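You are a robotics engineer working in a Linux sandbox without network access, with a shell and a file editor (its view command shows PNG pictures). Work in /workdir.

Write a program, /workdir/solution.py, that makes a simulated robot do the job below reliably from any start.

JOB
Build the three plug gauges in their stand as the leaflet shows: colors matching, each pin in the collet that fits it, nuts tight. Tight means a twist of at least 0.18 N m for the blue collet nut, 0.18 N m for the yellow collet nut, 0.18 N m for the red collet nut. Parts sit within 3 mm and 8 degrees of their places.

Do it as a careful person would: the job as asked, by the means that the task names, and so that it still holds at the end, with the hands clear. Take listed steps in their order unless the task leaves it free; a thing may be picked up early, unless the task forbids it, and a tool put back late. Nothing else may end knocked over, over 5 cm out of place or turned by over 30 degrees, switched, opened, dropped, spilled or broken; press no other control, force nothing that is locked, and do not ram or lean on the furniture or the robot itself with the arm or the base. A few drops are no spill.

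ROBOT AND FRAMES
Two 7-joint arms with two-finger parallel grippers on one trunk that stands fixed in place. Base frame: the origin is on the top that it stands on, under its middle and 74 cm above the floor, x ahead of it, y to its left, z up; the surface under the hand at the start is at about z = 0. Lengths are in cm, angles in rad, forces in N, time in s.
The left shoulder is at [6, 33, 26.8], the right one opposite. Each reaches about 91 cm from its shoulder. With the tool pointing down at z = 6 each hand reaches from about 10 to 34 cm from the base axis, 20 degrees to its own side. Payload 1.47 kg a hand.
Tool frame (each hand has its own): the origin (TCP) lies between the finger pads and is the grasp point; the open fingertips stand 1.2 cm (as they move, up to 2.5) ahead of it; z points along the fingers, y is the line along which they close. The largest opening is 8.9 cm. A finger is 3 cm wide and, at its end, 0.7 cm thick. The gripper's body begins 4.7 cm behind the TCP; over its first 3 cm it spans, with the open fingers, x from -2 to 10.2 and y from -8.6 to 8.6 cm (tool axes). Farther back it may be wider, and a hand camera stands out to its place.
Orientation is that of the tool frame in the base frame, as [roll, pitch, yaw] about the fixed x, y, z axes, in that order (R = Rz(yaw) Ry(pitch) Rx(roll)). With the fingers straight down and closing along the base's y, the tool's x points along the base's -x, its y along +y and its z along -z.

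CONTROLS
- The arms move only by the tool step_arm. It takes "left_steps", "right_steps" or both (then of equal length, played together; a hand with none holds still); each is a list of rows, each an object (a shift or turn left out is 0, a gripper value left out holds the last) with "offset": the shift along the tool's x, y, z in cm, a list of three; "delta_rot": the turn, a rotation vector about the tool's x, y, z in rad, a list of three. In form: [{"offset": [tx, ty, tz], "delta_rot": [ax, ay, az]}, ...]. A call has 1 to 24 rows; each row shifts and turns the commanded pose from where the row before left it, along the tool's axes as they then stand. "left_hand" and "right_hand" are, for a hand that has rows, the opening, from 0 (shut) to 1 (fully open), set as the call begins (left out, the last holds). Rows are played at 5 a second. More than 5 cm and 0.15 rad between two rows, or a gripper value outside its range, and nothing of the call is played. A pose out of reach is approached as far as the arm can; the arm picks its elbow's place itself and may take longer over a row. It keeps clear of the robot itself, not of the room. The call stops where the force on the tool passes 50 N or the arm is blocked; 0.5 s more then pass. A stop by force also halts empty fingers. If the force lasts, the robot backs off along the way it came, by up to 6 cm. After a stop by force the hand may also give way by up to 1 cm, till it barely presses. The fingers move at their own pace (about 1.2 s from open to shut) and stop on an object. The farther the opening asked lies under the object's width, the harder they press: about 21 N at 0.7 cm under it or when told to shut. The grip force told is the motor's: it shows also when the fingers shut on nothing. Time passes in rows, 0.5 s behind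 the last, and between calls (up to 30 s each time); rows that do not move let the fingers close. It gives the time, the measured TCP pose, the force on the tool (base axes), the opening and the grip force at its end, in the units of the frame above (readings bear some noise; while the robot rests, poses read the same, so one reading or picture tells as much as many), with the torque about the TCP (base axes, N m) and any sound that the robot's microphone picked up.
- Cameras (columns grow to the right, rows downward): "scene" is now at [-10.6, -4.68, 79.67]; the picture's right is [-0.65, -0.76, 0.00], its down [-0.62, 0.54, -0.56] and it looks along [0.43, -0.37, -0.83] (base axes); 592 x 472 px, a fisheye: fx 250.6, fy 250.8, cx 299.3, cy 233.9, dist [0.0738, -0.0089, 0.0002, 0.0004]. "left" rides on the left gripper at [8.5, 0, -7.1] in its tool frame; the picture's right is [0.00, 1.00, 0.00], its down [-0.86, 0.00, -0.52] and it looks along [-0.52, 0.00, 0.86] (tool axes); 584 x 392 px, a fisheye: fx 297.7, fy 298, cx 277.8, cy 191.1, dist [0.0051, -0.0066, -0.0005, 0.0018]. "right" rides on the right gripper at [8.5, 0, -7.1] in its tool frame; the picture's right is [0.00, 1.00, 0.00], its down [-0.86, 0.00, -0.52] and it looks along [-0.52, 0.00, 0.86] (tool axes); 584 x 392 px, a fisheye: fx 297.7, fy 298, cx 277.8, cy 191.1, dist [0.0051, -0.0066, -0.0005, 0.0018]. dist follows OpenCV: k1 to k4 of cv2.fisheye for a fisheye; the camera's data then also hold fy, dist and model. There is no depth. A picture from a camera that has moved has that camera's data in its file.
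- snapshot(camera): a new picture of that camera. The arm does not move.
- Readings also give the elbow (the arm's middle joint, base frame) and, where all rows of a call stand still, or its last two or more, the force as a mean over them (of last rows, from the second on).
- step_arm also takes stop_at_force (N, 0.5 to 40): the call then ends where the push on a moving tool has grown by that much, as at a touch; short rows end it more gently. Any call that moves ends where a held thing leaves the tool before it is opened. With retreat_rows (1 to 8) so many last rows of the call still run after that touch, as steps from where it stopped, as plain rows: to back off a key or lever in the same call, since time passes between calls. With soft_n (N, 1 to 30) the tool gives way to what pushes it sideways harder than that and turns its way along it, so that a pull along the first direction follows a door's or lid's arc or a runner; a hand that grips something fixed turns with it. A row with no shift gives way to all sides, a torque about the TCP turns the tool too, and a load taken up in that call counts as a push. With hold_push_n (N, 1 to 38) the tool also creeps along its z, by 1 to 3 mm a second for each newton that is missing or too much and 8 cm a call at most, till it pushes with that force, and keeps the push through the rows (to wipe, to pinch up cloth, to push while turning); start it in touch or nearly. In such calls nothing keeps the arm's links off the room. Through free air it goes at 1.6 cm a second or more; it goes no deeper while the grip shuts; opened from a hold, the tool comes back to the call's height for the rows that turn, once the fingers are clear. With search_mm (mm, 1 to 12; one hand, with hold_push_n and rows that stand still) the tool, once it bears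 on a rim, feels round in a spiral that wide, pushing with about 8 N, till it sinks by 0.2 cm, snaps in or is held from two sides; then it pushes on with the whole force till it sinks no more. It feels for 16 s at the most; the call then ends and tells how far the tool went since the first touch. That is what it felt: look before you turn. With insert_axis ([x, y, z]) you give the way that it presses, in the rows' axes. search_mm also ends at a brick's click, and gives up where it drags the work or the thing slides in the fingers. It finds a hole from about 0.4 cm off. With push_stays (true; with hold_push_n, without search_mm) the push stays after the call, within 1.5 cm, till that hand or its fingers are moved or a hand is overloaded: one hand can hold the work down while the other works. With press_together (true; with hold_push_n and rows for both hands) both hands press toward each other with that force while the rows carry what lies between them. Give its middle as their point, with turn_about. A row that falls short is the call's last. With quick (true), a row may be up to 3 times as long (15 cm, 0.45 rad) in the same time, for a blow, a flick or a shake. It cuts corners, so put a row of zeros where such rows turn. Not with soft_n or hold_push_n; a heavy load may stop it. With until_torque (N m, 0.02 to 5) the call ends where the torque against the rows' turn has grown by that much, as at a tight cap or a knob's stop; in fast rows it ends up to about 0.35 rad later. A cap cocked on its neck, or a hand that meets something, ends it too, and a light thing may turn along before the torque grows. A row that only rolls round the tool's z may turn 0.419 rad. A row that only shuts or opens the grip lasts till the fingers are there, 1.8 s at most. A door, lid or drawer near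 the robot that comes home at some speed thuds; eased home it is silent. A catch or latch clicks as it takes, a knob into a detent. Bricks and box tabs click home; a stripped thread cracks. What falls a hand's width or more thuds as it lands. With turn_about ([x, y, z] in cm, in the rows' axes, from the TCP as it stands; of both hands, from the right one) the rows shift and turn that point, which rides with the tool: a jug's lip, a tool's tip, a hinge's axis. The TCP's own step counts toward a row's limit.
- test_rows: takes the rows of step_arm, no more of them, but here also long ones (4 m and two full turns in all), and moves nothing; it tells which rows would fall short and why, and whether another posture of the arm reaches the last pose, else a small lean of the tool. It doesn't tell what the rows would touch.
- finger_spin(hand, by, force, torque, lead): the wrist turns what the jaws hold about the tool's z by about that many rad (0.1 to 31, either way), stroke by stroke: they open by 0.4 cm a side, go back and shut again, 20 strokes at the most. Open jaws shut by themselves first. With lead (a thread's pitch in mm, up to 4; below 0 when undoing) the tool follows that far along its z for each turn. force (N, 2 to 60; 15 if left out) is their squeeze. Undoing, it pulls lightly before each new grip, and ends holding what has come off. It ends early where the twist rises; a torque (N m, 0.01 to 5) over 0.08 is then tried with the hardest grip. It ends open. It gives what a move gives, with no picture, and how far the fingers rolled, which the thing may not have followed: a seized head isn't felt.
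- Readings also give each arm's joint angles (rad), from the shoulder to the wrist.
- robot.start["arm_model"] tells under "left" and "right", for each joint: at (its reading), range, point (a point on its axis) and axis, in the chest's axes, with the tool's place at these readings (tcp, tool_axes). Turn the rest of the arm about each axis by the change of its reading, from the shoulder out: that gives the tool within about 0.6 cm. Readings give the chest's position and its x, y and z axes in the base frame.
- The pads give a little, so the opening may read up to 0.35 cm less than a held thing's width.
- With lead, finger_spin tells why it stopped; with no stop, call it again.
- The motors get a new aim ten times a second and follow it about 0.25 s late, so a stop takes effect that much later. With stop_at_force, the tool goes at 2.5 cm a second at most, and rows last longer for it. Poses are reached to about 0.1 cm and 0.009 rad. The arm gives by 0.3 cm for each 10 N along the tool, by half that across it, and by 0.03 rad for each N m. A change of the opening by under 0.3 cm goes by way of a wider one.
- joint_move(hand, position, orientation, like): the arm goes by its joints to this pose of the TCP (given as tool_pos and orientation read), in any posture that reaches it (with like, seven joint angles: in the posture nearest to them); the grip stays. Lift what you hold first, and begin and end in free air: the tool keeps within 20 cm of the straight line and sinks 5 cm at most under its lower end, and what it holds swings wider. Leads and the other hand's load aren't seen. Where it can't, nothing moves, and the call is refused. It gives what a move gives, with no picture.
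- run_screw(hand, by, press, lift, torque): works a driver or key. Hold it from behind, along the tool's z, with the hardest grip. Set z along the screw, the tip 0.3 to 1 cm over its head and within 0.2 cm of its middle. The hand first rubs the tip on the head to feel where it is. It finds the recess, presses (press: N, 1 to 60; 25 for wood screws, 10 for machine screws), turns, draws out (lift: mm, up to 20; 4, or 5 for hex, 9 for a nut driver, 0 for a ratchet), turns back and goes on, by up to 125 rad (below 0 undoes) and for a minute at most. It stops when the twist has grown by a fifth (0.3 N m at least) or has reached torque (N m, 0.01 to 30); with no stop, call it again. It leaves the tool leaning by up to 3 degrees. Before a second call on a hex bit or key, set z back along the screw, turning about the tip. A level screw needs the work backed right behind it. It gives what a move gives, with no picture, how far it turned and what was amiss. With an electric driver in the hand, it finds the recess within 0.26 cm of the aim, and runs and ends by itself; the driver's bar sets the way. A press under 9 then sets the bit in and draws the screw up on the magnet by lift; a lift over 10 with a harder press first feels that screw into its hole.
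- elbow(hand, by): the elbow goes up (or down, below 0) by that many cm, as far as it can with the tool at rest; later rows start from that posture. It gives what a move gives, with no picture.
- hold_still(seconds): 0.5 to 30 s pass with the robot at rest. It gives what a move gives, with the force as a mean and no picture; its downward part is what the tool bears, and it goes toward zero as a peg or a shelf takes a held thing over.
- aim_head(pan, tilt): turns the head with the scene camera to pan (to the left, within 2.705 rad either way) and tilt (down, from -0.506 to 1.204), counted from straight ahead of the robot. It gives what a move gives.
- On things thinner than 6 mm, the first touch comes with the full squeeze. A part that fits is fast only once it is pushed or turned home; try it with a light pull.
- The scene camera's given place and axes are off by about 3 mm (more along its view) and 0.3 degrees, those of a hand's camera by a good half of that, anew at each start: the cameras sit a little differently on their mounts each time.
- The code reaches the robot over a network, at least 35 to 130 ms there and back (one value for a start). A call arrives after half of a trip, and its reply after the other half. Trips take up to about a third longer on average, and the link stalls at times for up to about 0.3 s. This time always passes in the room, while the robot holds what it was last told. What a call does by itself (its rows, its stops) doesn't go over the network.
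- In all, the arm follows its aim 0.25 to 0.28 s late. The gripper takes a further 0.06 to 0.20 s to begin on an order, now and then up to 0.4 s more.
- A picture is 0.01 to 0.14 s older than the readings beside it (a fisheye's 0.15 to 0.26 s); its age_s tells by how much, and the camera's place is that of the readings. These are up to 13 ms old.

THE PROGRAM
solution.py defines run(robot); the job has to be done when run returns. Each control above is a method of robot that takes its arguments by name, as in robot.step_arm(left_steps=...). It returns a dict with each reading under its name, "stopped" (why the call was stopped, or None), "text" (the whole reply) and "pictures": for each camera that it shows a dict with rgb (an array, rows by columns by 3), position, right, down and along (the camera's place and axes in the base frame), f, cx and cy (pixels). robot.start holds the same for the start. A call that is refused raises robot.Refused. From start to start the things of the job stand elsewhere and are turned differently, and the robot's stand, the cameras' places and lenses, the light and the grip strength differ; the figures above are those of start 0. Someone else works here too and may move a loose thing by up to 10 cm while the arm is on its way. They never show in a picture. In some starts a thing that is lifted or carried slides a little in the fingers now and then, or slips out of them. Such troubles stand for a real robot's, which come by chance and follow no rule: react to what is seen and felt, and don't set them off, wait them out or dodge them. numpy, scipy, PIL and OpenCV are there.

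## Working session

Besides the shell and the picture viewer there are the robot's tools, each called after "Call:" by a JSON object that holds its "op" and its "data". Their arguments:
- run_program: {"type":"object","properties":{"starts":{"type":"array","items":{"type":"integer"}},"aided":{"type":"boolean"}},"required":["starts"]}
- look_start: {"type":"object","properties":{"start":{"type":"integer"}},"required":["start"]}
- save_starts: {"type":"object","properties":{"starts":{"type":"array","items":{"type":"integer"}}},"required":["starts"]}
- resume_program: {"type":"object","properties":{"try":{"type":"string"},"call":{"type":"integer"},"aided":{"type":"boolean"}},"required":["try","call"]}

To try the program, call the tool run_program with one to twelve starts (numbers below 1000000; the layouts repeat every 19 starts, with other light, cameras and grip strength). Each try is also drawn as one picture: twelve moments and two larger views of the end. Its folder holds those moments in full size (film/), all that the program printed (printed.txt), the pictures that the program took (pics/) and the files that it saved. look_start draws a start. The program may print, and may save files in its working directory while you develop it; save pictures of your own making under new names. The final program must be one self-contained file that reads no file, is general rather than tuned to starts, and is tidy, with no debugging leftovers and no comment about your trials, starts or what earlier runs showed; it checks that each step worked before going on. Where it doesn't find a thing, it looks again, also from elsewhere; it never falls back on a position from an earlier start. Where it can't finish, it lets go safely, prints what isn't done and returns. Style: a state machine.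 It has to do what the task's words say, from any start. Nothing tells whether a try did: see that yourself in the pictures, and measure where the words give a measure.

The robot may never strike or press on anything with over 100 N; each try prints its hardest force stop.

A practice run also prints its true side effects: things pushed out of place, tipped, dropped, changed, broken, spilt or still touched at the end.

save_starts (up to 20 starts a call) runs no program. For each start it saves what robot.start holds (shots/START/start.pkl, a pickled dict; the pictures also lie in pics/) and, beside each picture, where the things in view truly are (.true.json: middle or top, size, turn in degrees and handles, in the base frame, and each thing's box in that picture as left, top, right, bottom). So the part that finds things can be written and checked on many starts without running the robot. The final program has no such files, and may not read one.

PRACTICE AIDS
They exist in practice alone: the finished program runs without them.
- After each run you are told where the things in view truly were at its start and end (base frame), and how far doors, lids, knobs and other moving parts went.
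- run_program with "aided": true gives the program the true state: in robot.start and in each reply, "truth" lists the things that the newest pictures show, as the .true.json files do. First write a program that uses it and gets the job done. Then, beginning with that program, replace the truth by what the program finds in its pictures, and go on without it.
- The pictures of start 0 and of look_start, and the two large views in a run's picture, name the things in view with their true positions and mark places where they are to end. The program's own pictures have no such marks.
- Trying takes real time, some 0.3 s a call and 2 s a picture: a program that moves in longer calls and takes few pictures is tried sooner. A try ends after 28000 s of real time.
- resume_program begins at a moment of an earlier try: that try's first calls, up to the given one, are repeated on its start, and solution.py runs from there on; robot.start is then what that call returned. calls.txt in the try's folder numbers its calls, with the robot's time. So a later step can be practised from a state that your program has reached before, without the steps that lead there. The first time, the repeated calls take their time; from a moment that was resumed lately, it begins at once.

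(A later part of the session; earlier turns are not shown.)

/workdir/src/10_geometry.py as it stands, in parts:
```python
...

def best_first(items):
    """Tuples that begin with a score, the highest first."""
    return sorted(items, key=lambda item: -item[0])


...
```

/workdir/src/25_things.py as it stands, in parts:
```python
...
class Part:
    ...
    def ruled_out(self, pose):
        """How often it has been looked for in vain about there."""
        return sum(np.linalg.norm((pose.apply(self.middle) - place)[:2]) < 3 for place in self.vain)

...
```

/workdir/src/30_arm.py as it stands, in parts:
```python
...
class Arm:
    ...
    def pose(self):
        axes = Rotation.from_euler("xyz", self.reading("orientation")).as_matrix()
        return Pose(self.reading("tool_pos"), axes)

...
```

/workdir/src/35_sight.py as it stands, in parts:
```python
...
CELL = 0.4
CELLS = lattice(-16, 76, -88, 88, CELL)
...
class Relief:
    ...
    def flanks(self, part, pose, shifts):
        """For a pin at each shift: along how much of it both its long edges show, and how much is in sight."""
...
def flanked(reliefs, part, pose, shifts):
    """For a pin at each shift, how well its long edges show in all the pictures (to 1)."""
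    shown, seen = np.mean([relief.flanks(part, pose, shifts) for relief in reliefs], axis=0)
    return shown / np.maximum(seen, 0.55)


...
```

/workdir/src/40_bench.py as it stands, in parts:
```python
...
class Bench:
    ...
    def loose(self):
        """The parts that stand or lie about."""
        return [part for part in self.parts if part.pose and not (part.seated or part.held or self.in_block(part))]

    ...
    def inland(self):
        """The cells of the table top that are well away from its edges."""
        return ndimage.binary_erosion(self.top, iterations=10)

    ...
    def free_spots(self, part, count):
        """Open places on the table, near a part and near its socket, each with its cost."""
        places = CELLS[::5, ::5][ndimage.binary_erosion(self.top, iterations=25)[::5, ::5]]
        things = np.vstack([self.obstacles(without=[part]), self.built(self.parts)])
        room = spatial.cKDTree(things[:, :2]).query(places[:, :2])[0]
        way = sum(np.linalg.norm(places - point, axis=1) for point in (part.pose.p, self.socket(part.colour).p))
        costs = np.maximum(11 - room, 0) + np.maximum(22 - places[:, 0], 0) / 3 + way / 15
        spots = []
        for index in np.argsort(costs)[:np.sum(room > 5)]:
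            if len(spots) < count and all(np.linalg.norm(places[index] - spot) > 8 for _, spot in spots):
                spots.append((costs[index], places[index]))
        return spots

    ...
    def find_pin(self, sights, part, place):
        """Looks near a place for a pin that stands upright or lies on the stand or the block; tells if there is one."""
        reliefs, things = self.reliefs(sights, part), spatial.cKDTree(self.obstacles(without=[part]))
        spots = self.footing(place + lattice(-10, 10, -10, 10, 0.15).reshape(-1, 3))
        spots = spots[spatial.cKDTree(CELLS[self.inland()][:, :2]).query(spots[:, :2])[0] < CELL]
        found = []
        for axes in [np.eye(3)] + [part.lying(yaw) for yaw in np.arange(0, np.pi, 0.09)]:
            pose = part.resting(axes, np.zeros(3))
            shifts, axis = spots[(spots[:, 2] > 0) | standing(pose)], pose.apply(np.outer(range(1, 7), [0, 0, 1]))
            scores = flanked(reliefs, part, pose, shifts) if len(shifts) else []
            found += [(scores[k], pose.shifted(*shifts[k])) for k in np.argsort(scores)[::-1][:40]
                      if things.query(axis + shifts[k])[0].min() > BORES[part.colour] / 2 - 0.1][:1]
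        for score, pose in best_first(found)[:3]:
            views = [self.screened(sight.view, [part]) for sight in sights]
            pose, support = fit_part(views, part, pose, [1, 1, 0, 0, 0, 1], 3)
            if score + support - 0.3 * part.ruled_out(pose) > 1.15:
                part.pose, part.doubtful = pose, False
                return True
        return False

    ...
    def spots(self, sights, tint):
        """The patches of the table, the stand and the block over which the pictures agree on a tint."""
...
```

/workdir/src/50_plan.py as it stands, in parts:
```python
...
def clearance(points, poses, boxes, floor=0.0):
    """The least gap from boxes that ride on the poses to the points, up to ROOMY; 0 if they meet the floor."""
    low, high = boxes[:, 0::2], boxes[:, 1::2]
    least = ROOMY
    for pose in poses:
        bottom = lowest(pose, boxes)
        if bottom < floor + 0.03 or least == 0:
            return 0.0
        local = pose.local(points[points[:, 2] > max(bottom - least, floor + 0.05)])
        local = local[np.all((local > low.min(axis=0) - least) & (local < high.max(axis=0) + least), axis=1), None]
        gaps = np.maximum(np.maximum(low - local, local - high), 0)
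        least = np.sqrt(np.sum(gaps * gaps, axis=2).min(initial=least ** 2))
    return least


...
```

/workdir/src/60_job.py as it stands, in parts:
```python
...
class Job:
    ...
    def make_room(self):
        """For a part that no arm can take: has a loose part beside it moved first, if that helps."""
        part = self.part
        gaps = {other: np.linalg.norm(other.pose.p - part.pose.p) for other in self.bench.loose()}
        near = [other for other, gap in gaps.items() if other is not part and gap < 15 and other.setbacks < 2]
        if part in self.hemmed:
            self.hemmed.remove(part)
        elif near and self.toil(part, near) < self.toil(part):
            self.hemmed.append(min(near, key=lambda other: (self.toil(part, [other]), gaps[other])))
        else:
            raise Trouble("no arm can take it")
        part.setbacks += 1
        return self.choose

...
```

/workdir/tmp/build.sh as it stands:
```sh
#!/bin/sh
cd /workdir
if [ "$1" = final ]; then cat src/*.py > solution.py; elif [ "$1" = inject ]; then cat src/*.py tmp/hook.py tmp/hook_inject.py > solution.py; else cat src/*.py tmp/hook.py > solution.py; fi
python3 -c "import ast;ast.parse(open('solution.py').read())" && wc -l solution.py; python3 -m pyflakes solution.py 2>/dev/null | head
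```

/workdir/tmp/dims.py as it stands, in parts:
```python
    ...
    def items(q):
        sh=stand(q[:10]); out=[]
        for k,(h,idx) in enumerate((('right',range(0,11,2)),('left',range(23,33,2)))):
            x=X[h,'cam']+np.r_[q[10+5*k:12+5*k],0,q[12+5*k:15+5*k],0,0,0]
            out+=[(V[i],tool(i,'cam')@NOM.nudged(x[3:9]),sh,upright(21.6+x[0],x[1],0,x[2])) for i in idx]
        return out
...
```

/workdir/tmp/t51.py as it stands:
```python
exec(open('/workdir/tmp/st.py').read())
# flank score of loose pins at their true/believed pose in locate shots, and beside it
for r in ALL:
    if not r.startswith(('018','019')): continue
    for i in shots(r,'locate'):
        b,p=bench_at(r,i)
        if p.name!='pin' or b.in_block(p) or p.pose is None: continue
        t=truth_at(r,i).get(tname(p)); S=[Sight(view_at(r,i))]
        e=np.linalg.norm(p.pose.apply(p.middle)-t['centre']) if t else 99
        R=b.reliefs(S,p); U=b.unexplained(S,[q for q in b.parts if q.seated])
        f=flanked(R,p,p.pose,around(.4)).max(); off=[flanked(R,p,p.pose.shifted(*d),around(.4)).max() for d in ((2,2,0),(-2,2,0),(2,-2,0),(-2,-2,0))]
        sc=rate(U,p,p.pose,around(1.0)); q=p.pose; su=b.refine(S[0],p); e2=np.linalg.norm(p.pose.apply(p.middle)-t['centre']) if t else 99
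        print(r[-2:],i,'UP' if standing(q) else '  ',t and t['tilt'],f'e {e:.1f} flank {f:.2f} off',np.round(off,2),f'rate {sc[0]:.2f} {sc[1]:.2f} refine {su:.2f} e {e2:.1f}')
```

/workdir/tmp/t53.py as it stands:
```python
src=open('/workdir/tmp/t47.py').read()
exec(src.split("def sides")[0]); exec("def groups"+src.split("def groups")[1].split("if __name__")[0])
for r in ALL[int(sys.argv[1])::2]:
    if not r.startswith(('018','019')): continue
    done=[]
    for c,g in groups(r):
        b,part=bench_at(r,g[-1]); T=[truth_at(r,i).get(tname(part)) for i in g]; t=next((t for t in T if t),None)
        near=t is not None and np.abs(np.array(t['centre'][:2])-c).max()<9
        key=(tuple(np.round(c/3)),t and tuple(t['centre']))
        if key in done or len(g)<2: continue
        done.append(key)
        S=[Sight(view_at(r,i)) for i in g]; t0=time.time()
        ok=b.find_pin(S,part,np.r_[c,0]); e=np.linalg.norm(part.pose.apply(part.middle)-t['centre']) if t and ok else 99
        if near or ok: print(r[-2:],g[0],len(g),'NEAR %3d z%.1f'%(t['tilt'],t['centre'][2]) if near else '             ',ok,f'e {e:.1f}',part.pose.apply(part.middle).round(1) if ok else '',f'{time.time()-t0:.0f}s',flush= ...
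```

View /workdir/tmp/a.png

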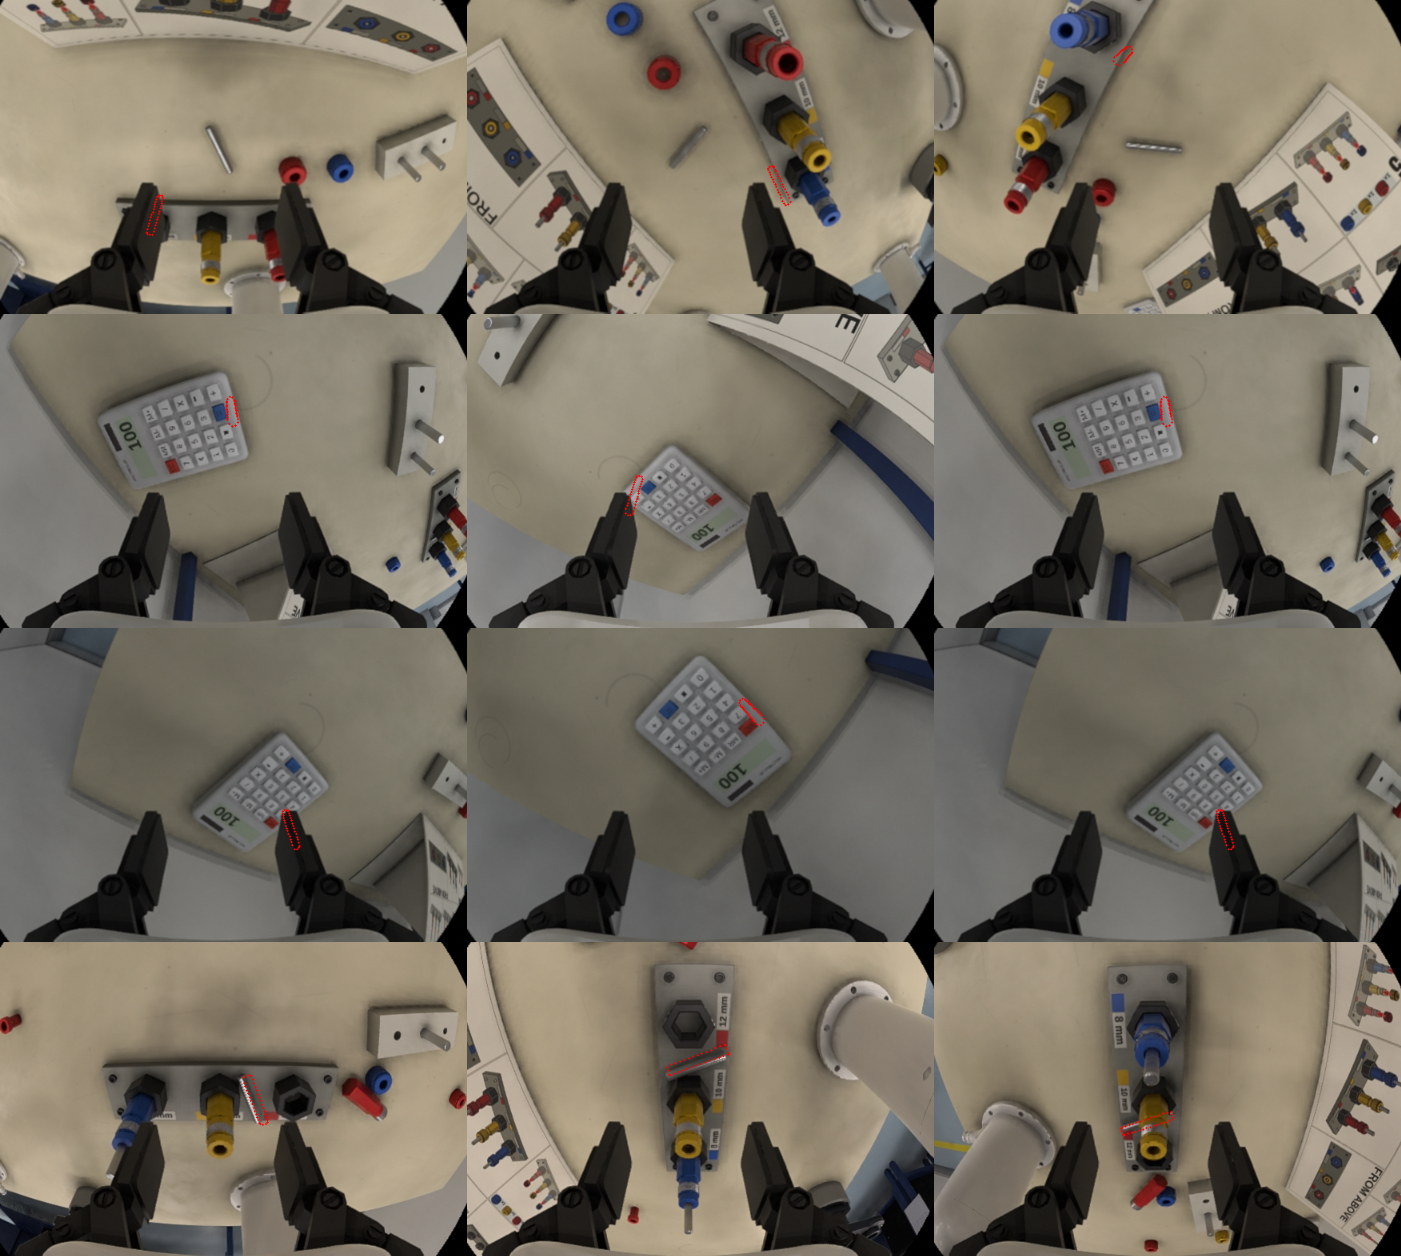

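```bash
cd /workdir && python3 - <<'E'
def sub(f,a,b):
    s=open(f).read(); assert s.count(a)==1,(f,a,s.count(a)); open(f,'w').write(s.replace(a,b))
sub('src/35_sight.py','''    shown, seen = np.mean([relief.flanks(part, pose, shifts) for relief in reliefs], axis=0)
    return shown / np.maximum(seen, 0.55)
''','''    shown, seen = np.sum([relief.flanks(part, pose, shifts) for relief in reliefs], axis=0)
    return shown / np.maximum(seen, 0.55 if len(reliefs) == 1 else 1.7)
''')
sub('src/40_bench.py','''        spots = spots[spatial.cKDTree(CELLS[self.inland()][:, :2]).query(spots[:, :2])[0] < CELL]
''','''        spots = spots[(gaps(spots, CELLS[self.inland()]) < CELL) & (gaps(spots, self.clutter) > 2.5)]
''')
sub('src/40_bench.py','''        room = spatial.cKDTree(things[:, :2]).query(places[:, :2])[0]
''','''        room = gaps(places, things)
''')
sub('src/10_geometry.py','''def best_first(items):
''','''def gaps(points, others):
    """How far each point is from the nearest of the others, as seen from above."""
    return spatial.cKDTree(others[:, :2]).query(points[:, :2])[0]


def best_first(items):
''')
sub('src/40_bench.py','''            if score + support - 0.3 * part.ruled_out(pose) > 1.15:
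''','''            if score + support - 0.3 * part.ruled_out(pose) > 1.3:
''')
sub('src/50_plan.py','''        gaps = np.maximum(np.maximum(low - local, local - high), 0)
        least = np.sqrt(np.sum(gaps * gaps, axis=2).min(initial=least ** 2))
''','''        outside = np.maximum(np.maximum(low - local, local - high), 0)
        least = np.sqrt(np.sum(outside * outside, axis=2).min(initial=least ** 2))
''')
sub('src/60_job.py','''        gaps = {other: np.linalg.norm(other.pose.p - part.pose.p) for other in self.bench.loose()}
        near = [other for other, gap in gaps.items() if other is not part and gap < 15 and other.setbacks < 2]
''','''        away = {other: np.linalg.norm(other.pose.p - part.pose.p) for other in self.bench.loose()}
        near = [other for other, gap in away.items() if other is not part and gap < 15 and other.setbacks < 2]
''')
sub('src/60_job.py','gaps[other])))','away[other])))')
E
(python3 tmp/t53.py 0 > tmp/o0.txt 2>&1 & python3 tmp/t53.py 1 > tmp/o1.txt 2>&1; wait); cat tmp/o0.txt tmp/o1.txt | grep -v "z0.[456] False"; (python3 tmp/t22.py > tmp/o0.txt 2>&1 & python3 tmp/t51.py > tmp/o1.txt 2>&1; wait); cut -c1-150 tmp/o0.txt; cut -c1-120 tmp/o1.txt | awk '{print $1,$2,$3,$4,$5,$6,$(NF-3),$(NF-2),$(NF-1),$NF}' | paste - - -
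```

```text
70 734 3 NEAR  90 z1.6 False e 99.0  3s
73 1265 3 NEAR  90 z1.7 True e 0.7 [ 25.6 -29.    1.7] 4s
60 691 3 NEAR   0 z3.2 True e 0.0 [ 26.5 -23.6   3.2] 3s
60 704 3 NEAR   0 z3.2 True e 0.1 [ 26.5 -23.5   3.2] 2s
60 1160 3 NEAR   0 z3.2 True e 0.1 [ 26.5 -23.5   3.2] 2s
60 1375 3 NEAR   0 z3.2 True e 0.0 [ 26.5 -23.6   3.2] 1s
64 631 3 NEAR   0 z3.2 False e 99.0  3s
64 644 3 NEAR   0 z3.2 True e 0.1 [31.  -3.7  3.2] 4s
64 687 3 NEAR   0 z3.2 False e 99.0  3s
64 914 3 NEAR   0 z3.2 True e 0.1 [31.  -3.8  3.2] 3s
72 1508 3 NEAR   0 z5.8 True e 0.0 [ 26.9 -26.4   5.8] 1s
72 1584 3 NEAR   0 z5.8 True e 0.0 [ 26.9 -26.4   5.8] 1s
0 [0.3 0.3 0.1 0.2 0.3 0.2 0.2 0.2 0.3] [0.92 0.93 0.96 0.99 0.97 0.98 0.98 0.94 0.96] ......... 3966 6.1s [6, 3, 4, 2]
1 [0.3 0.2 0.2 0.1 0.2 0.1 0.3 0.2 0.1] [0.77 0.78 0.73 0.84 0.88 0.85 0.96 0.81 0.88] ......... 4210 6.7s [9, 3, 4, 4]
11 [0.2 0.3 0.4 0.2 0.1 0.1 0.1 0.2 0.2] [0.9  0.8  0.89 0.89 0.89 0.99 0.88 0.75 0.8 ] ......... 3942 6.6s [5, 3, 4, 5]
14 [0.3 0.2 0.3 0.3 0.3 0.3 0.4 0.2 0.2] [0.92 0.84 0.97 0.91 0.84 0.95 0.95 0.88 0.89] ......... 3766 6.8s [7, 3, 4, 2]
21 [0.2 0.2 0.2 0.  0.1 0.1 0.  0.1 0.1] [0.9  0.93 0.94 0.93 0.9  0.94 0.99 0.96 0.97] ......... 4583 5.2s [5, 3, 4, 4]
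22 [0.2 0.2 0.5 0.1 0.  0.1 0.1 0.1 0. ] [0.81 0.9  0.74 0.94 0.78 0.83 0.95 0.88 0.95] .......D. 3776 6.1s [6, 3, 4, 3]
24 [0.2 0.4 0.4 0.3 0.3 0.3 0.3 0.3 0.2] [0.96 0.87 0.83 0.93 0.76 0.92 0.9  0.82 0.91] ......... 4869 6.5s [7, 3, 4, 4]
26 [0.1 0.2 0.3 0.1 0.2 0.1 0.2 0.2 0.3] [0.93 0.81 0.97 0.93 0.87 0.89 0.96 0.86 0.87] ......... 3868 6.6s [4, 3, 4, 4]
29 [0.1 0.2 0.1 0.2 0.1 0.1 0.2 0.  0.3] [0.97 0.84 0.94 0.97 0.91 0.98 0.95 0.9  0.88] ......... 3897 5.7s [5, 3, 4, 3]
32 [0.2 0.2 0.2 0.1 0.1 0.2 0.3 0.2 0. ] [0.97 0.87 0.94 0.97 0.9  0.97 0.94 0.93 0.97] ......... 3642 5.1s [5, 3, 4, 3]
34 [0.3 0.1 0.1 0.1 0.1 0.2 0.2 0.1 0.1] [0.86 0.91 0.95 0.96 0.92 0.97 0.93 0.96 0.99] ......... 3885 5.3s [5, 3, 4, 3]
4 [0.2 0.4 0.4 0.2 0.2 0.3 0.3 0.2 0.2] [0.96 0.93 0.89 0.96 0.9  0.96 0.96 0.92 0.97] ......... 3696 5.4s [7, 3, 4, 4]
6 [0.1 0.1 0.1 0.1 0.1 0.2 0.3 0.2 0.3] [0.83 0.81 0.89 0.72 0.87 0.88 0.82 0.8  0.78] .......D. 3645 6.9s [6, 4, 4, 3]
8 [0.2 0.2 0.2 0.1 0.1 0.1 0.2 0.1 0.3] [1.   0.96 0.96 0.98 0.96 0.97 0.93 0.95 0.99] ......... 3847 5.7s [5, 3, 4, 3]
12 [0.1 0.6 0.1 0.1 0.1 0.1 0.1 0.1 0. ] [0.92 0.83 0.94 0.96 0.88 0.92 0.94 0.86 0.92] ......... 3925 5.8s [7, 3, 4, 3]
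16 [0.  0.2 0.2 0.1 0.2 0.1 0.2 0.  0. ] [0.91 0.88 0.94 0.96 0.92 0.95 0.97 0.9  0.94] ......... 4704 6.0s [4, 3, 4, 3]
18 [0.2 0.1 0.1 0.2 0.1 0.  0.4 0.3 0.1] [0.96 0.91 0.94 0.96 0.94 0.96 0.86 0.82 0.86] ......... 3857 5.9s [5, 3, 4, 3]
28 [0.1 0.4 0.4 0.3 0.3 0.2 0.1 0.2 0.1] [0.9  0.75 0.8  0.85 0.78 0.84 0.85 0.84 0.89] ......... 3614 5.3s [4, 3, 4, 3]
36 [0.2 0.1 0.1 0.3 0.1 0.  0.2 0.1 0.1] [0.92 0.9  0.9  0.98 0.9  0.94 0.97 0.92 0.94] ......... 4280 5.1s [5, 3, 4, 5]
59 558 90 e 0.1 flank refine 0.85 e 0.0	59 561 90 e 0.0 flank refine 0.46 e 0.0	61 519 90 e 0.0 flank refine 0.94 e 0.1
61 522 90 e 0.1 flank refine 0.95 e 0.1	62 581 90 e 0.1 flank refine 0.79 e 0.0	62 584 90 e 0.0 flank refine 0.75 e 0.1
62 625 90 e 0.0 flank refine 0.82 e 0.1	62 628 90 e 0.1 flank refine 0.64 e 0.1	63 1014 90 e 0.1 flank refine 0.98 e 0.1
63 1017 90 e 0.1 flank refine 0.86 e 0.0	60 774 0 e 27.0 flank refine 0.35 e 27.1	60 1118 0 e 34.6 flank refine 0.76 e 34.6
60 1121 0 e 34.6 flank refine 0.76 e 34.4	60 1135 0 e 34.8 flank refine 0.48 e 35.0	60 1239 0 e 27.5 flank refine 0.64 e 27.4
60 1490 0 e 34.8 flank refine 0.79 e 35.0	60 1493 0 e 35.0 flank refine 0.65 e 35.0	63 542 90 e 0.0 flank refine 0.72 e 0.0
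63 545 90 e 0.0 flank refine 0.83 e 0.1	67 569 90 e 0.0 flank refine 0.82 e 0.1	67 572 90 e 0.1 flank refine 0.85 e 0.0
69 666 90 e 0.0 flank refine 0.85 e 0.0	69 669 90 e 0.0 flank refine 0.86 e 0.0	70 1158 90 e 33.1 flank refine 0.45 e 33.2
70 1234 90 e 32.8 flank refine 0.46 e 32.9	72 1522 UP 0 e 0.0 refine 0.86 e 0.1	72 1598 UP 0 e 0.0 refine 0.86 e 0.2
72 1601 UP 0 e 0.1 refine 0.95 e 0.0	75 578 90 e 0.0 flank refine 0.64 e 0.1	75 581 90 e 0.1 flank refine 0.65 e 0.1
75 662 90 e 0.1 flank refine 0.71 e 0.0	75 665 90 e 0.0 flank refine 0.52 e 0.1	75 746 90 e 0.0 flank refine 0.87 e 0.1
75 749 90 e 0.1 flank refine 0.84 e 0.1	75 788 90 e 0.1 flank refine 0.63 e 0.1	75 791 90 e 0.2 flank refine 0.60 e 0.1
76 482 90 e 0.1 flank refine 0.98 e 0.0	76 485 90 e 0.0 flank refine 0.92 e 0.0	
```

```bash
cd /workdir && sed -i 's/part.ruled_out(pose) > 1.3:/part.ruled_out(pose) > 1.2:/' src/40_bench.py && (python3 tmp/t53.py 0 > tmp/o0.txt 2>&1 & python3 tmp/t53.py 1 > tmp/o1.txt 2>&1; wait); cat tmp/o0.txt tmp/o1.txt | grep -v "z0.[456] False"; tmp/build.sh inject
```

```text
70 734 3 NEAR  90 z1.6 True e 0.2 [26.   7.6  1.6] 3s
73 1265 3 NEAR  90 z1.7 True e 0.7 [ 25.6 -29.    1.7] 3s
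76 465 3 NEAR  90 z0.4 True e 11.4 [ 30.  -18.    3.2] 1s
60 691 3 NEAR   0 z3.2 True e 0.0 [ 26.5 -23.6   3.2] 3s
60 704 3 NEAR   0 z3.2 True e 0.1 [ 26.5 -23.5   3.2] 2s
60 1160 3 NEAR   0 z3.2 True e 0.1 [ 26.5 -23.5   3.2] 2s
60 1375 3 NEAR   0 z3.2 True e 0.0 [ 26.5 -23.6   3.2] 2s
64 631 3 NEAR   0 z3.2 False e 99.0  3s
64 644 3 NEAR   0 z3.2 True e 0.1 [31.  -3.7  3.2] 3s
64 687 3 NEAR   0 z3.2 False e 99.0  2s
64 914 3 NEAR   0 z3.2 True e 0.1 [31.  -3.8  3.2] 3s
72 1508 3 NEAR   0 z5.8 True e 0.0 [ 26.9 -26.4   5.8] 2s
72 1584 3 NEAR   0 z5.8 True e 0.0 [ 26.9 -26.4   5.8] 2s
2026 solution.py
```

Call:
{"op": "run_program", "data": {"starts": [60,64,70,72,73,77,78,79], "aided": true}}

```text
start 60: the program ran to its end; ended at 2093 s after 1334 calls; force stops 0; side effects: none; picture: runs/020_start60/film.png
truly, at the start (base frame, cm): blue gauge handle middle [34.4, 17.9, 4.1], turned -10.0 degrees; blue collet middle [28.7, 5.1, 1.5], turned -25.0 degrees; thin gauge pin middle [27.6, -29.0, 3.7], turned -125.0 degrees; yellow gauge handle middle [31.0, -1.4, 4.1], turned -98.0 degrees; yellow collet middle [35.6, 26.8, 1.5], turned -64.0 degrees; medium gauge pin middle [32.8, -21.6, 3.7], turned -125.0 degrees; red gauge handle middle [2.5, 8.2, 4.1], turned -116.0 degrees; red collet middle [27.4, 33.3, 1.5], turned 97.0 degrees; thick gauge pin middle [30.2, -25.3, 3.7], turned -125.0 degrees; blue collet nut middle [34.2, 5.4, 1.2], turned 141.0 degrees; yellow collet nut middle [1.4, -16.0, 1.2], turned -103.0 degrees; red collet nut middle [30.0, -11.3, 1.2], turned -135.0 degrees; leaflet middle [55.3, -11.7, 13.3], turned -88.0 degrees; mug middle [57.5, 40.0, 4.8], turned 50.0 degrees; pin block middle [30.2, -25.3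, 1.3], turned -125.0 degrees; calculator middle [56.5, -47.0, 1.0], turned -104.0 degrees
truly, at the end (base frame, cm): 
DROP blue handle [27.12  9.56  3.93]
[87] carry (blue handle): dropped on purpose
[127] approach (blue handle): it is not where it was
DROP blue collet [28.68  5.06  7.36]
[334] carry (blue collet): dropped on purpose
[384] carry (blue collet): it does not sit in the fingers as it should
[387] carry (blue collet): it does not sit in the fingers as it should
DROP blue pin [ 26.25 -22.08   4.7 ]
[548] carry (blue pin): dropped on purpose
DROP red nut [ 28.87 -11.48  15.4 ]
[985] carry (red nut): dropped on purpose
[1334] Not done: the red nut is not in its place
[1334] t 2092.8 cpu 344

start 64: the program ran to its end; ended at 1337 s after 778 calls; force stops 0; side effects: none; picture: runs/020_start64/film.png
truly, at the start (base frame, cm): blue gauge handle middle [19.6, 26.5, 4.1], turned -155.0 degrees; blue collet middle [20.3, 4.3, 1.5], turned -145.0 degrees; thin gauge pin middle [43.3, -23.3, 3.7], turned -79.0 degrees; yellow gauge handle middle [16.3, -0.3, 4.1], turned -14.0 degrees; yellow collet middle [35.7, 12.6, 1.5], turned 50.0 degrees; medium gauge pin middle [41.5, -14.4, 3.7], turned -79.0 degrees; red gauge handle middle [27.9, 26.3, 4.1], turned -144.0 degrees; red collet middle [43.9, 4.9, 1.5], turned 10.0 degrees; thick gauge pin middle [42.4, -18.8, 3.7], turned -79.0 degrees; blue collet nut middle [31.9, -24.7, 1.2], turned 124.0 degrees; yellow collet nut middle [13.2, -7.1, 1.2], turned 22.0 degrees; red collet nut middle [42.5, -5.6, 1.2], turned 57.0 degrees; pin block middle [42.4, -18.8, 1.3], turned -79.0 degrees; leaflet middle [59.8, 2.1, 13.3], turned -90.0 degrees; mug middle [62.5, 40.0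, 4.8], turned 50.0 degrees
truly, at the end (base frame, cm): blue gauge handle middle [26.5, 3.0, 5.3], turned -153.0 degrees; thin gauge pin middle [26.5, 3.0, 10.4], turned -131.0 degrees; yellow gauge handle middle [26.5, -5.0, 5.3], turned 30.0 degrees; medium gauge pin middle [26.5, -5.0, 10.4], turned -15.0 degrees; red gauge handle middle [26.5, -13.0, 5.3], turned 147.0 degrees; red collet middle [26.5, -13.0, 8.8], turned 156.0 degrees; thick gauge pin middle [26.5, -13.0, 10.4], turned -79.0 degrees; blue collet nut middle [26.5, 3.0, 9.5], turned -125.0 degrees; yellow collet nut middle [26.5, -5.0, 9.5], turned 158.0 degrees; red collet nut middle [26.5, -13.0, 9.5], turned 64.0 degrees; pin block middle [42.4, -18.9, 1.3], turned -79.0 degrees; mug middle [62.5, 40.0, 4.8], turned 50.0 degrees
DROP yellow handle [16.18 -0.27  3.19]
[114] carry (yellow handle): dropped on purpose
DROP blue collet [21.87  4.77 10.5 ]
[235] carry (blue collet): dropped on purpose
DROP blue pin [31.66 -5.13  8.84]
[416] carry (blue pin): dropped on purpose
DROP yellow nut [26.56 -5.06 15.09]
[645] carry (yellow nut): dropped on purpose
[778] All three gauges are built and their nuts are tight.
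[778] t 1337.2 cpu 97

start 70: the program ran to its end; ended at 1980 s after 1129 calls; force stops 0; side effects: none; picture: runs/020_start70/film.png
truly, at the start (base frame, cm): blue gauge handle middle [36.4, 0.7, 4.1], turned -159.0 degrees; blue collet middle [13.7, 25.6, 1.5], turned -145.0 degrees; thin gauge pin middle [33.2, -29.2, 3.7], turned -108.0 degrees; yellow gauge handle middle [42.7, 41.7, 4.1], turned -92.0 degrees; yellow collet middle [41.3, 32.6, 1.5], turned -9.0 degrees; medium gauge pin middle [35.9, -20.6, 3.7], turned -108.0 degrees; red gauge handle middle [31.7, 33.5, 4.1], turned -140.0 degrees; red collet middle [45.4, 16.5, 1.5], turned 59.0 degrees; thick gauge pin middle [34.5, -24.9, 3.7], turned -108.0 degrees; blue collet nut middle [39.1, 9.3, 1.2], turned -167.0 degrees; yellow collet nut middle [7.0, -10.1, 1.2], turned -27.0 degrees; red collet nut middle [16.6, -23.7, 1.2], turned -11.0 degrees; leaflet middle [59.9, 4.3, 13.3], turned -85.0 degrees; mug middle [62.5, 50.0, 4.8], turned 50.0 degrees; pin block middle [34.5, -24.9, 1.3], turned -108.0 degrees
truly, at the end (base frame, cm): blue gauge handle middle [26.5, 13.0, 5.3], turned 150.0 degrees; blue collet middle [26.5, 13.0, 8.9], turned 29.0 degrees; thin gauge pin middle [26.5, 13.0, 10.4], turned -149.0 degrees; yellow gauge handle middle [26.5, 5.0, 5.3], turned -30.0 degrees; medium gauge pin middle [26.5, 5.1, 10.4], turned 15.0 degrees; red gauge handle middle [26.5, -3.0, 5.3], turned -91.0 degrees; thick gauge pin middle [26.5, -3.1, 10.4], turned 73.0 degrees; blue collet nut middle [26.1, 30.0, 1.2], turned -172.0 degrees; yellow collet nut middle [26.5, 5.0, 9.5], turned -126.0 degrees; red collet nut middle [26.5, -3.0, 9.5], turned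 161.0 degrees; pin block middle [34.5, -24.9, 1.3], turned -107.0 degrees; mug middle [62.5, 50.0, 4.8], turned 50.0 degrees
DROP blue handle [34.81  2.45  3.85]
[91] carry (blue handle): dropped on purpose
DROP blue collet [17.23 21.06  6.85]
[272] carry (blue collet): dropped on purpose
DROP blue pin [27.68  6.99 12.06]
[481] carry (blue pin): dropped on purpose
DROP blue nut [32.74 11.18 14.78]
[681] carry (blue nut): dropped on purpose
[1129] Not done: the blue nut is not in its place
[1129] t 1980.0 cpu 395

start 72: the program ran to its end; ended at 2912 s after 1726 calls; force stops 0; side effects: none; picture: runs/020_start72/film.png
truly, at the start (base frame, cm): blue gauge handle middle [13.6, 20.2, 4.1], turned -162.0 degrees; blue collet middle [20.7, 7.3, 1.5], turned 64.0 degrees; thin gauge pin middle [23.1, -32.0, 3.7], turned -111.0 degrees; yellow gauge handle middle [33.1, 24.0, 4.1], turned -7.0 degrees; yellow collet middle [20.2, 24.2, 1.5], turned 81.0 degrees; medium gauge pin middle [26.3, -23.5, 3.7], turned -111.0 degrees; red gauge handle middle [19.3, 17.3, 4.1], turned 36.0 degrees; red collet middle [44.6, 3.1, 1.5], turned -103.0 degrees; thick gauge pin middle [24.7, -27.7, 3.7], turned -111.0 degrees; blue collet nut middle [43.0, -7.7, 1.2], turned 70.0 degrees; yellow collet nut middle [54.6, -22.5, 1.2], turned -32.0 degrees; red collet nut middle [47.0, -26.1, 1.2], turned -73.0 degrees; mug middle [62.5, 45.0, 4.8], turned 50.0 degrees; leaflet middle [57.8, 10.8, 13.3], turned -89.0 degrees; pin block middle [24.7, -27.7, 1.3], turned -111.0 degrees
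truly, at the end (base frame, cm): blue gauge handle middle [26.5, 8.0, 5.3], turned -149.0 degrees; blue collet middle [26.5, 8.0, 8.8], turned -26.0 degrees; thin gauge pin middle [26.5, 8.0, 10.4], turned 114.0 degrees; yellow gauge handle middle [26.5, 0.0, 5.3], turned 30.0 degrees; yellow collet middle [24.0, 26.1, 1.5], turned -98.0 degrees; medium gauge pin middle [26.3, -23.6, 3.7], turned -111.0 degrees; red gauge handle middle [6.0, 2.6, 1.2], turned -135.0 degrees; red collet middle [44.6, 3.1, 1.5], turned -103.0 degrees; thick gauge pin middle [24.7, -27.8, 3.7], turned -111.0 degrees; blue collet nut middle [26.5, 8.0, 9.5], turned 88.0 degrees; yellow collet nut middle [54.6, -22.5, 1.2], turned -32.0 degrees; red collet nut middle [47.0, -26.1, 1.2], turned -73.0 degrees; pin block middle [24.7, -27.8, 1.3], turned -111.0 degrees; mug middle [62.5, 45.0, 4.8], turned 50.0 degrees
DROP red handle [21.99  7.55 10.53]
[185] carry (red handle): dropped on purpose
[240] set_down (red handle): the right arm did not get there (stopped in row 16 (right hand): the held thing left the tool; the commanded pose is now the measured one)
[243] carry (red handle): it has slipped in the fingers
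[310] make_room (red handle): no arm can take it
[385] make_room (red handle): no arm can take it
[457] make_room (red handle): no arm can take it
[530] make_room (red handle): no arm can take it
[600] make_room (red handle): no arm can take it
[670] make_room (red handle): no arm can take it
[740] make_room (red handle): no arm can take it
DROP yellow collet [22.49 16.23  9.25]
[955] carry (yellow collet): dropped on purpose
DROP blue pin [ 26.93 -26.92   8.81]
[1404] carry (blue pin): dropped on purpose
[1482] approach (blue pin): it is not where it was
DROP blue nut [38.1  -2.98  6.3 ]
[1609] carry (blue nut): dropped on purpose
[1726] Not done: the red handle is not in its place; the yellow collet is not in its place; the red collet is not in its place; the yellow pin is not in its place; the red pin is not in its place; the yellow nut is not in its place; the red nut is not in its place
[1726] t 2911.6 cpu 575

start 73: the program ran to its end; ended at 1755 s after 1040 calls; force stops 0; side effects: none; picture: runs/020_start73/film.png
truly, at the start (base frame, cm): blue gauge handle middle [5.3, -8.2, 4.1], turned 37.0 degrees; blue collet middle [9.6, 9.3, 1.5], turned -164.0 degrees; thin gauge pin middle [36.6, -53.4, 3.7], turned -78.0 degrees; yellow gauge handle middle [37.6, -27.9, 4.1], turned -171.0 degrees; yellow collet middle [41.9, -20.6, 1.5], turned 46.0 degrees; medium gauge pin middle [34.7, -44.7, 3.7], turned -78.0 degrees; red gauge handle middle [28.5, 0.9, 4.1], turned 134.0 degrees; red collet middle [36.8, 1.3, 1.5], turned -21.0 degrees; thick gauge pin middle [35.7, -49.0, 3.7], turned -78.0 degrees; blue collet nut middle [26.7, -43.2, 1.2], turned -121.0 degrees; yellow collet nut middle [41.5, -63.2, 1.2], turned -164.0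 degrees; red collet nut middle [25.4, -66.4, 1.2], turned -119.0 degrees; leaflet middle [57.8, -24.5, 13.3], turned -83.0 degrees; pin block middle [35.7, -49.0, 1.3], turned -78.0 degrees; mug middle [62.5, 20.0, 4.8], turned 50.0 degrees
truly, at the end (base frame, cm): blue gauge handle middle [26.5, -17.0, 5.3], turned 89.0 degrees; thin gauge pin middle [26.5, -17.0, 10.4], turned -17.0 degrees; yellow gauge handle middle [26.5, -25.0, 5.3], turned -91.0 degrees; medium gauge pin middle [26.5, -25.0, 10.4], turned -97.0 degrees; red gauge handle middle [26.5, -33.0, 5.3], turned -31.0 degrees; thick gauge pin middle [26.4, -33.0, 10.4], turned -75.0 degrees; blue collet nut middle [26.5, -17.0, 9.5], turned -100.0 degrees; yellow collet nut middle [26.5, -25.0, 9.5], turned 22.0 degrees; red collet nut middle [26.5, -33.0, 9.5], turned -168.0 degrees; pin block middle [35.6, -49.1, 1.3], turned -78.0 degrees; leaflet middle [57.8, -24.5, 13.3], turned -83.0 degrees
DROP red handle [ 27.8  -30.32  11.43]
[160] carry (red handle): dropped on purpose
DROP yellow collet [ 29.55 -24.26  11.3 ]
[336] carry (yellow collet): dropped on purpose
DROP yellow pin [ 28.52 -29.85  11.34]
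[520] carry (yellow pin): dropped on purpose
[585] insert (yellow pin): it stays 2.5 cm too high
[610] confirm (yellow pin): it is not seen in its place
[723] confirm (yellow pin): it is not seen in its place
DROP yellow nut [ 26.58 -24.86  15.13]
[909] carry (yellow nut): dropped on purpose
[1040] All three gauges are built and their nuts are tight.
[1040] t 1755.0 cpu 138

start 77: the program ran to its end; ended at 2365 s after 1573 calls; force stops 0; side effects: pg nut red on the floor; picture: runs/020_start77/film.png
truly, at the start (base frame, cm): blue gauge handle middle [9.9, 10.7, 4.1], turned 55.0 degrees; blue collet middle [1.4, 17.9, 1.5], turned 40.0 degrees; thin gauge pin middle [24.9, -31.7, 3.7], turned -97.0 degrees; yellow gauge handle middle [17.0, -19.9, 4.1], turned -120.0 degrees; yellow collet middle [20.6, -1.0, 1.5], turned 165.0 degrees; medium gauge pin middle [25.9, -22.8, 3.7], turned -97.0 degrees; red gauge handle middle [0.8, 9.6, 4.1], turned -45.0 degrees; red collet middle [26.4, 18.1, 1.5], turned 94.0 degrees; thick gauge pin middle [25.4, -27.2, 3.7], turned -97.0 degrees; blue collet nut middle [9.6, -0.8, 1.2], turned 171.0 degrees; yellow collet nut middle [29.2, -8.4, 1.2], turned 29.0 degrees; red collet nut middle [17.3, -30.1, 1.2], turned -91.0 degrees; leaflet middle [46.0, 6.3, 13.3], turned -91.0 degrees; mug middle [52.5, 45.0, 4.8], turned 50.0 degrees; pin block middle [25.4, -27.2, 1.3], turned -97.0 degrees
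truly, at the end (base frame, cm): blue gauge handle middle [16.5, 8.0, 5.3], turned 29.0 degrees; thin gauge pin middle [16.5, 8.0, 10.4], turned -168.0 degrees; yellow gauge handle middle [16.5, 0.0, 5.3], turned -152.0 degrees; medium gauge pin middle [16.5, 0.0, 10.4], turned -167.0 degrees; red gauge handle middle [16.5, -8.0, 5.3], turned -150.0 degrees; red collet middle [16.5, -8.0, 8.9], turned 89.0 degrees; thick gauge pin middle [16.5, -8.0, 10.4], turned 124.0 degrees; blue collet nut middle [16.5, 8.0, 9.5], turned 113.0 degrees; yellow collet nut middle [16.5, 0.0, 9.5], turned 141.0 degrees; mug middle [52.5, 45.0, 4.8], turned 50.0 degrees; pin block middle [25.4, -27.3, 1.3], turned -97.0 degrees; calculator middle [51.5, -42.0, 1.0], turned -104.0 degrees
DROP blue handle [16.51  7.92  5.33]
[105] carry (blue handle): dropped on purpose
DROP red collet [20.44  2.36 12.25]
[424] carry (red collet): dropped on purpose
DROP red pin [ 18.8  -13.14  11.83]
[588] carry (red pin): dropped on purpose
DROP red nut [ 16.52 -11.06  16.  ]
[829] carry (red nut): dropped on purpose
[1057] examine (red nut): it is nowhere to be seen
[1285] examine (red nut): it is nowhere to be seen
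[1513] examine (red nut): it is nowhere to be seen
[1573] Not done: the red nut is not in its place
[1573] t 2364.9 cpu 247

start 78: the program ran to its end; ended at 1507 s after 900 calls; force stops 0; side effects: none; picture: runs/020_start78/film.png
truly, at the start (base frame, cm): blue gauge handle middle [48.9, 20.4, 4.1], turned 36.0 degrees; blue collet middle [31.4, 18.3, 1.5], turned 4.0 degrees; thin gauge pin middle [32.3, -49.8, 3.7], turned -79.0 degrees; yellow gauge handle middle [14.1, 2.9, 4.1], turned 58.0 degrees; yellow collet middle [40.2, 3.6, 1.5], turned 128.0 degrees; medium gauge pin middle [30.6, -41.0, 3.7], turned -79.0 degrees; red gauge handle middle [25.2, 13.7, 4.1], turned 52.0 degrees; red collet middle [32.4, -11.6, 1.5], turned 115.0 degrees; thick gauge pin middle [31.5, -45.4, 3.7], turned -79.0 degrees; blue collet nut middle [19.5, -9.5, 1.2], turned 82.0 degrees; yellow collet nut middle [19.6, -35.2, 1.2], turned -7.0 degrees; red collet nut middle [38.8, -22.0, 1.2], turned 168.0 degrees; leaflet middle [57.3, -19.9, 13.3], turned -78.0 degrees; mug middle [62.5, 30.0, 4.8], turned 50.0 degrees; pin block middle [31.5, -45.4, 1.3], turned -79.0 degrees
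truly, at the end (base frame, cm): blue gauge handle middle [26.5, -7.0, 5.3], turned 89.0 degrees; thin gauge pin middle [26.4, -7.0, 10.4], turned -16.0 degrees; yellow gauge handle middle [26.5, -15.0, 5.3], turned 90.0 degrees; medium gauge pin middle [26.5, -15.0, 10.4], turned -44.0 degrees; red gauge handle middle [26.5, -23.0, 5.3], turned -31.0 degrees; red collet middle [26.5, -23.0, 8.8], turned 120.0 degrees; thick gauge pin middle [26.5, -22.9, 10.4], turned -75.0 degrees; blue collet nut middle [26.5, -7.0, 9.5], turned 67.0 degrees; yellow collet nut middle [26.5, -15.0, 9.5], turned 14.0 degrees; red collet nut middle [26.5, -23.0, 9.5], turned -168.0 degrees; pin block middle [31.4, -45.4, 1.3], turned -79.0 degrees; leaflet middle [57.3, -19.9, 13.3], turned -78.0 degrees
DROP yellow handle [21.39 -7.75  7.24]
[129] carry (yellow handle): dropped on purpose
[330] carry (yellow collet): it has slipped in the fingers
DROP red collet [ 26.37 -22.95  11.13]
[432] carry (red collet): dropped on purpose
DROP yellow pin [ 29.08 -32.22   4.51]
[571] carry (yellow pin): dropped on purpose
DROP red nut [ 36.06 -22.37   9.31]
[818] carry (red nut): dropped on purpose
[900] All three gauges are built and their nuts are tight.
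[900] t 1507.0 cpu 110

start 79: the program ran to its end; ended at 1592 s after 1072 calls; force stops 0; side effects: none; picture: runs/020_start79/film.png
truly, at the start (base frame, cm): blue gauge handle middle [34.4, 17.9, 4.1], turned -10.0 degrees; blue collet middle [28.7, 5.1, 1.5], turned -25.0 degrees; thin gauge pin middle [27.6, -29.0, 3.7], turned -125.0 degrees; yellow gauge handle middle [31.0, -1.4, 4.1], turned -98.0 degrees; yellow collet middle [35.6, 26.8, 1.5], turned -64.0 degrees; medium gauge pin middle [32.8, -21.6, 3.7], turned -125.0 degrees; red gauge handle middle [2.5, 8.2, 4.1], turned -116.0 degrees; red collet middle [27.4, 33.3, 1.5], turned 97.0 degrees; thick gauge pin middle [30.2, -25.3, 3.7], turned -125.0 degrees; blue collet nut middle [34.2, 5.4, 1.2], turned 141.0 degrees; yellow collet nut middle [1.4, -16.0, 1.2], turned -103.0 degrees; red collet nut middle [30.0, -11.3, 1.2], turned -135.0 degrees; leaflet middle [55.3, -11.7, 13.3], turned -88.0 degrees; pin block middle [30.2, -25.3, 1.3], turned -125.0 degrees; mug middle [57.5, 40.0, 4.8], turned 50.0 degrees
truly, at the end (base frame, cm): blue gauge handle middle [21.5, 3.0, 5.3], turned -32.0 degrees; blue collet middle [21.5, 3.0, 8.8], turned -2.0 degrees; thin gauge pin middle [21.5, 3.0, 10.4], turned 101.0 degrees; yellow gauge handle middle [21.5, -5.0, 5.3], turned 90.0 degrees; medium gauge pin middle [21.5, -5.0, 10.4], turned -164.0 degrees; red gauge handle middle [21.5, -13.0, 5.3], turned -32.0 degrees; thick gauge pin middle [21.5, -12.9, 10.4], turned -123.0 degrees; blue collet nut middle [21.5, 3.0, 9.5], turned -112.0 degrees; yellow collet nut middle [21.5, -5.0, 9.5], turned -17.0 degrees; red collet nut middle [21.5, -13.0, 9.5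], turned 172.0 degrees; pin block middle [30.1, -25.3, 1.3], turned -125.0 degrees; mug middle [57.5, 40.0, 4.8], turned 50.0 degrees; calculator middle [56.5, -47.0, 1.0], turned -104.0 degrees
DROP yellow handle [21.6  -5.11  5.22]
[124] carry (yellow handle): dropped on purpose
DROP blue collet [28.5   5.27  7.17]
[377] carry (blue collet): dropped on purpose
DROP blue pin [ 25.11 -15.78   8.73]
[574] carry (blue pin): dropped on purpose
[645] confirm (blue pin): it is not seen in its place
DROP blue nut [21.41  2.88 15.3 ]
[821] carry (blue nut): dropped on purpose
[1072] All three gauges are built and their nuts are tight.
[1072] t 1592.4 cpu 133
```

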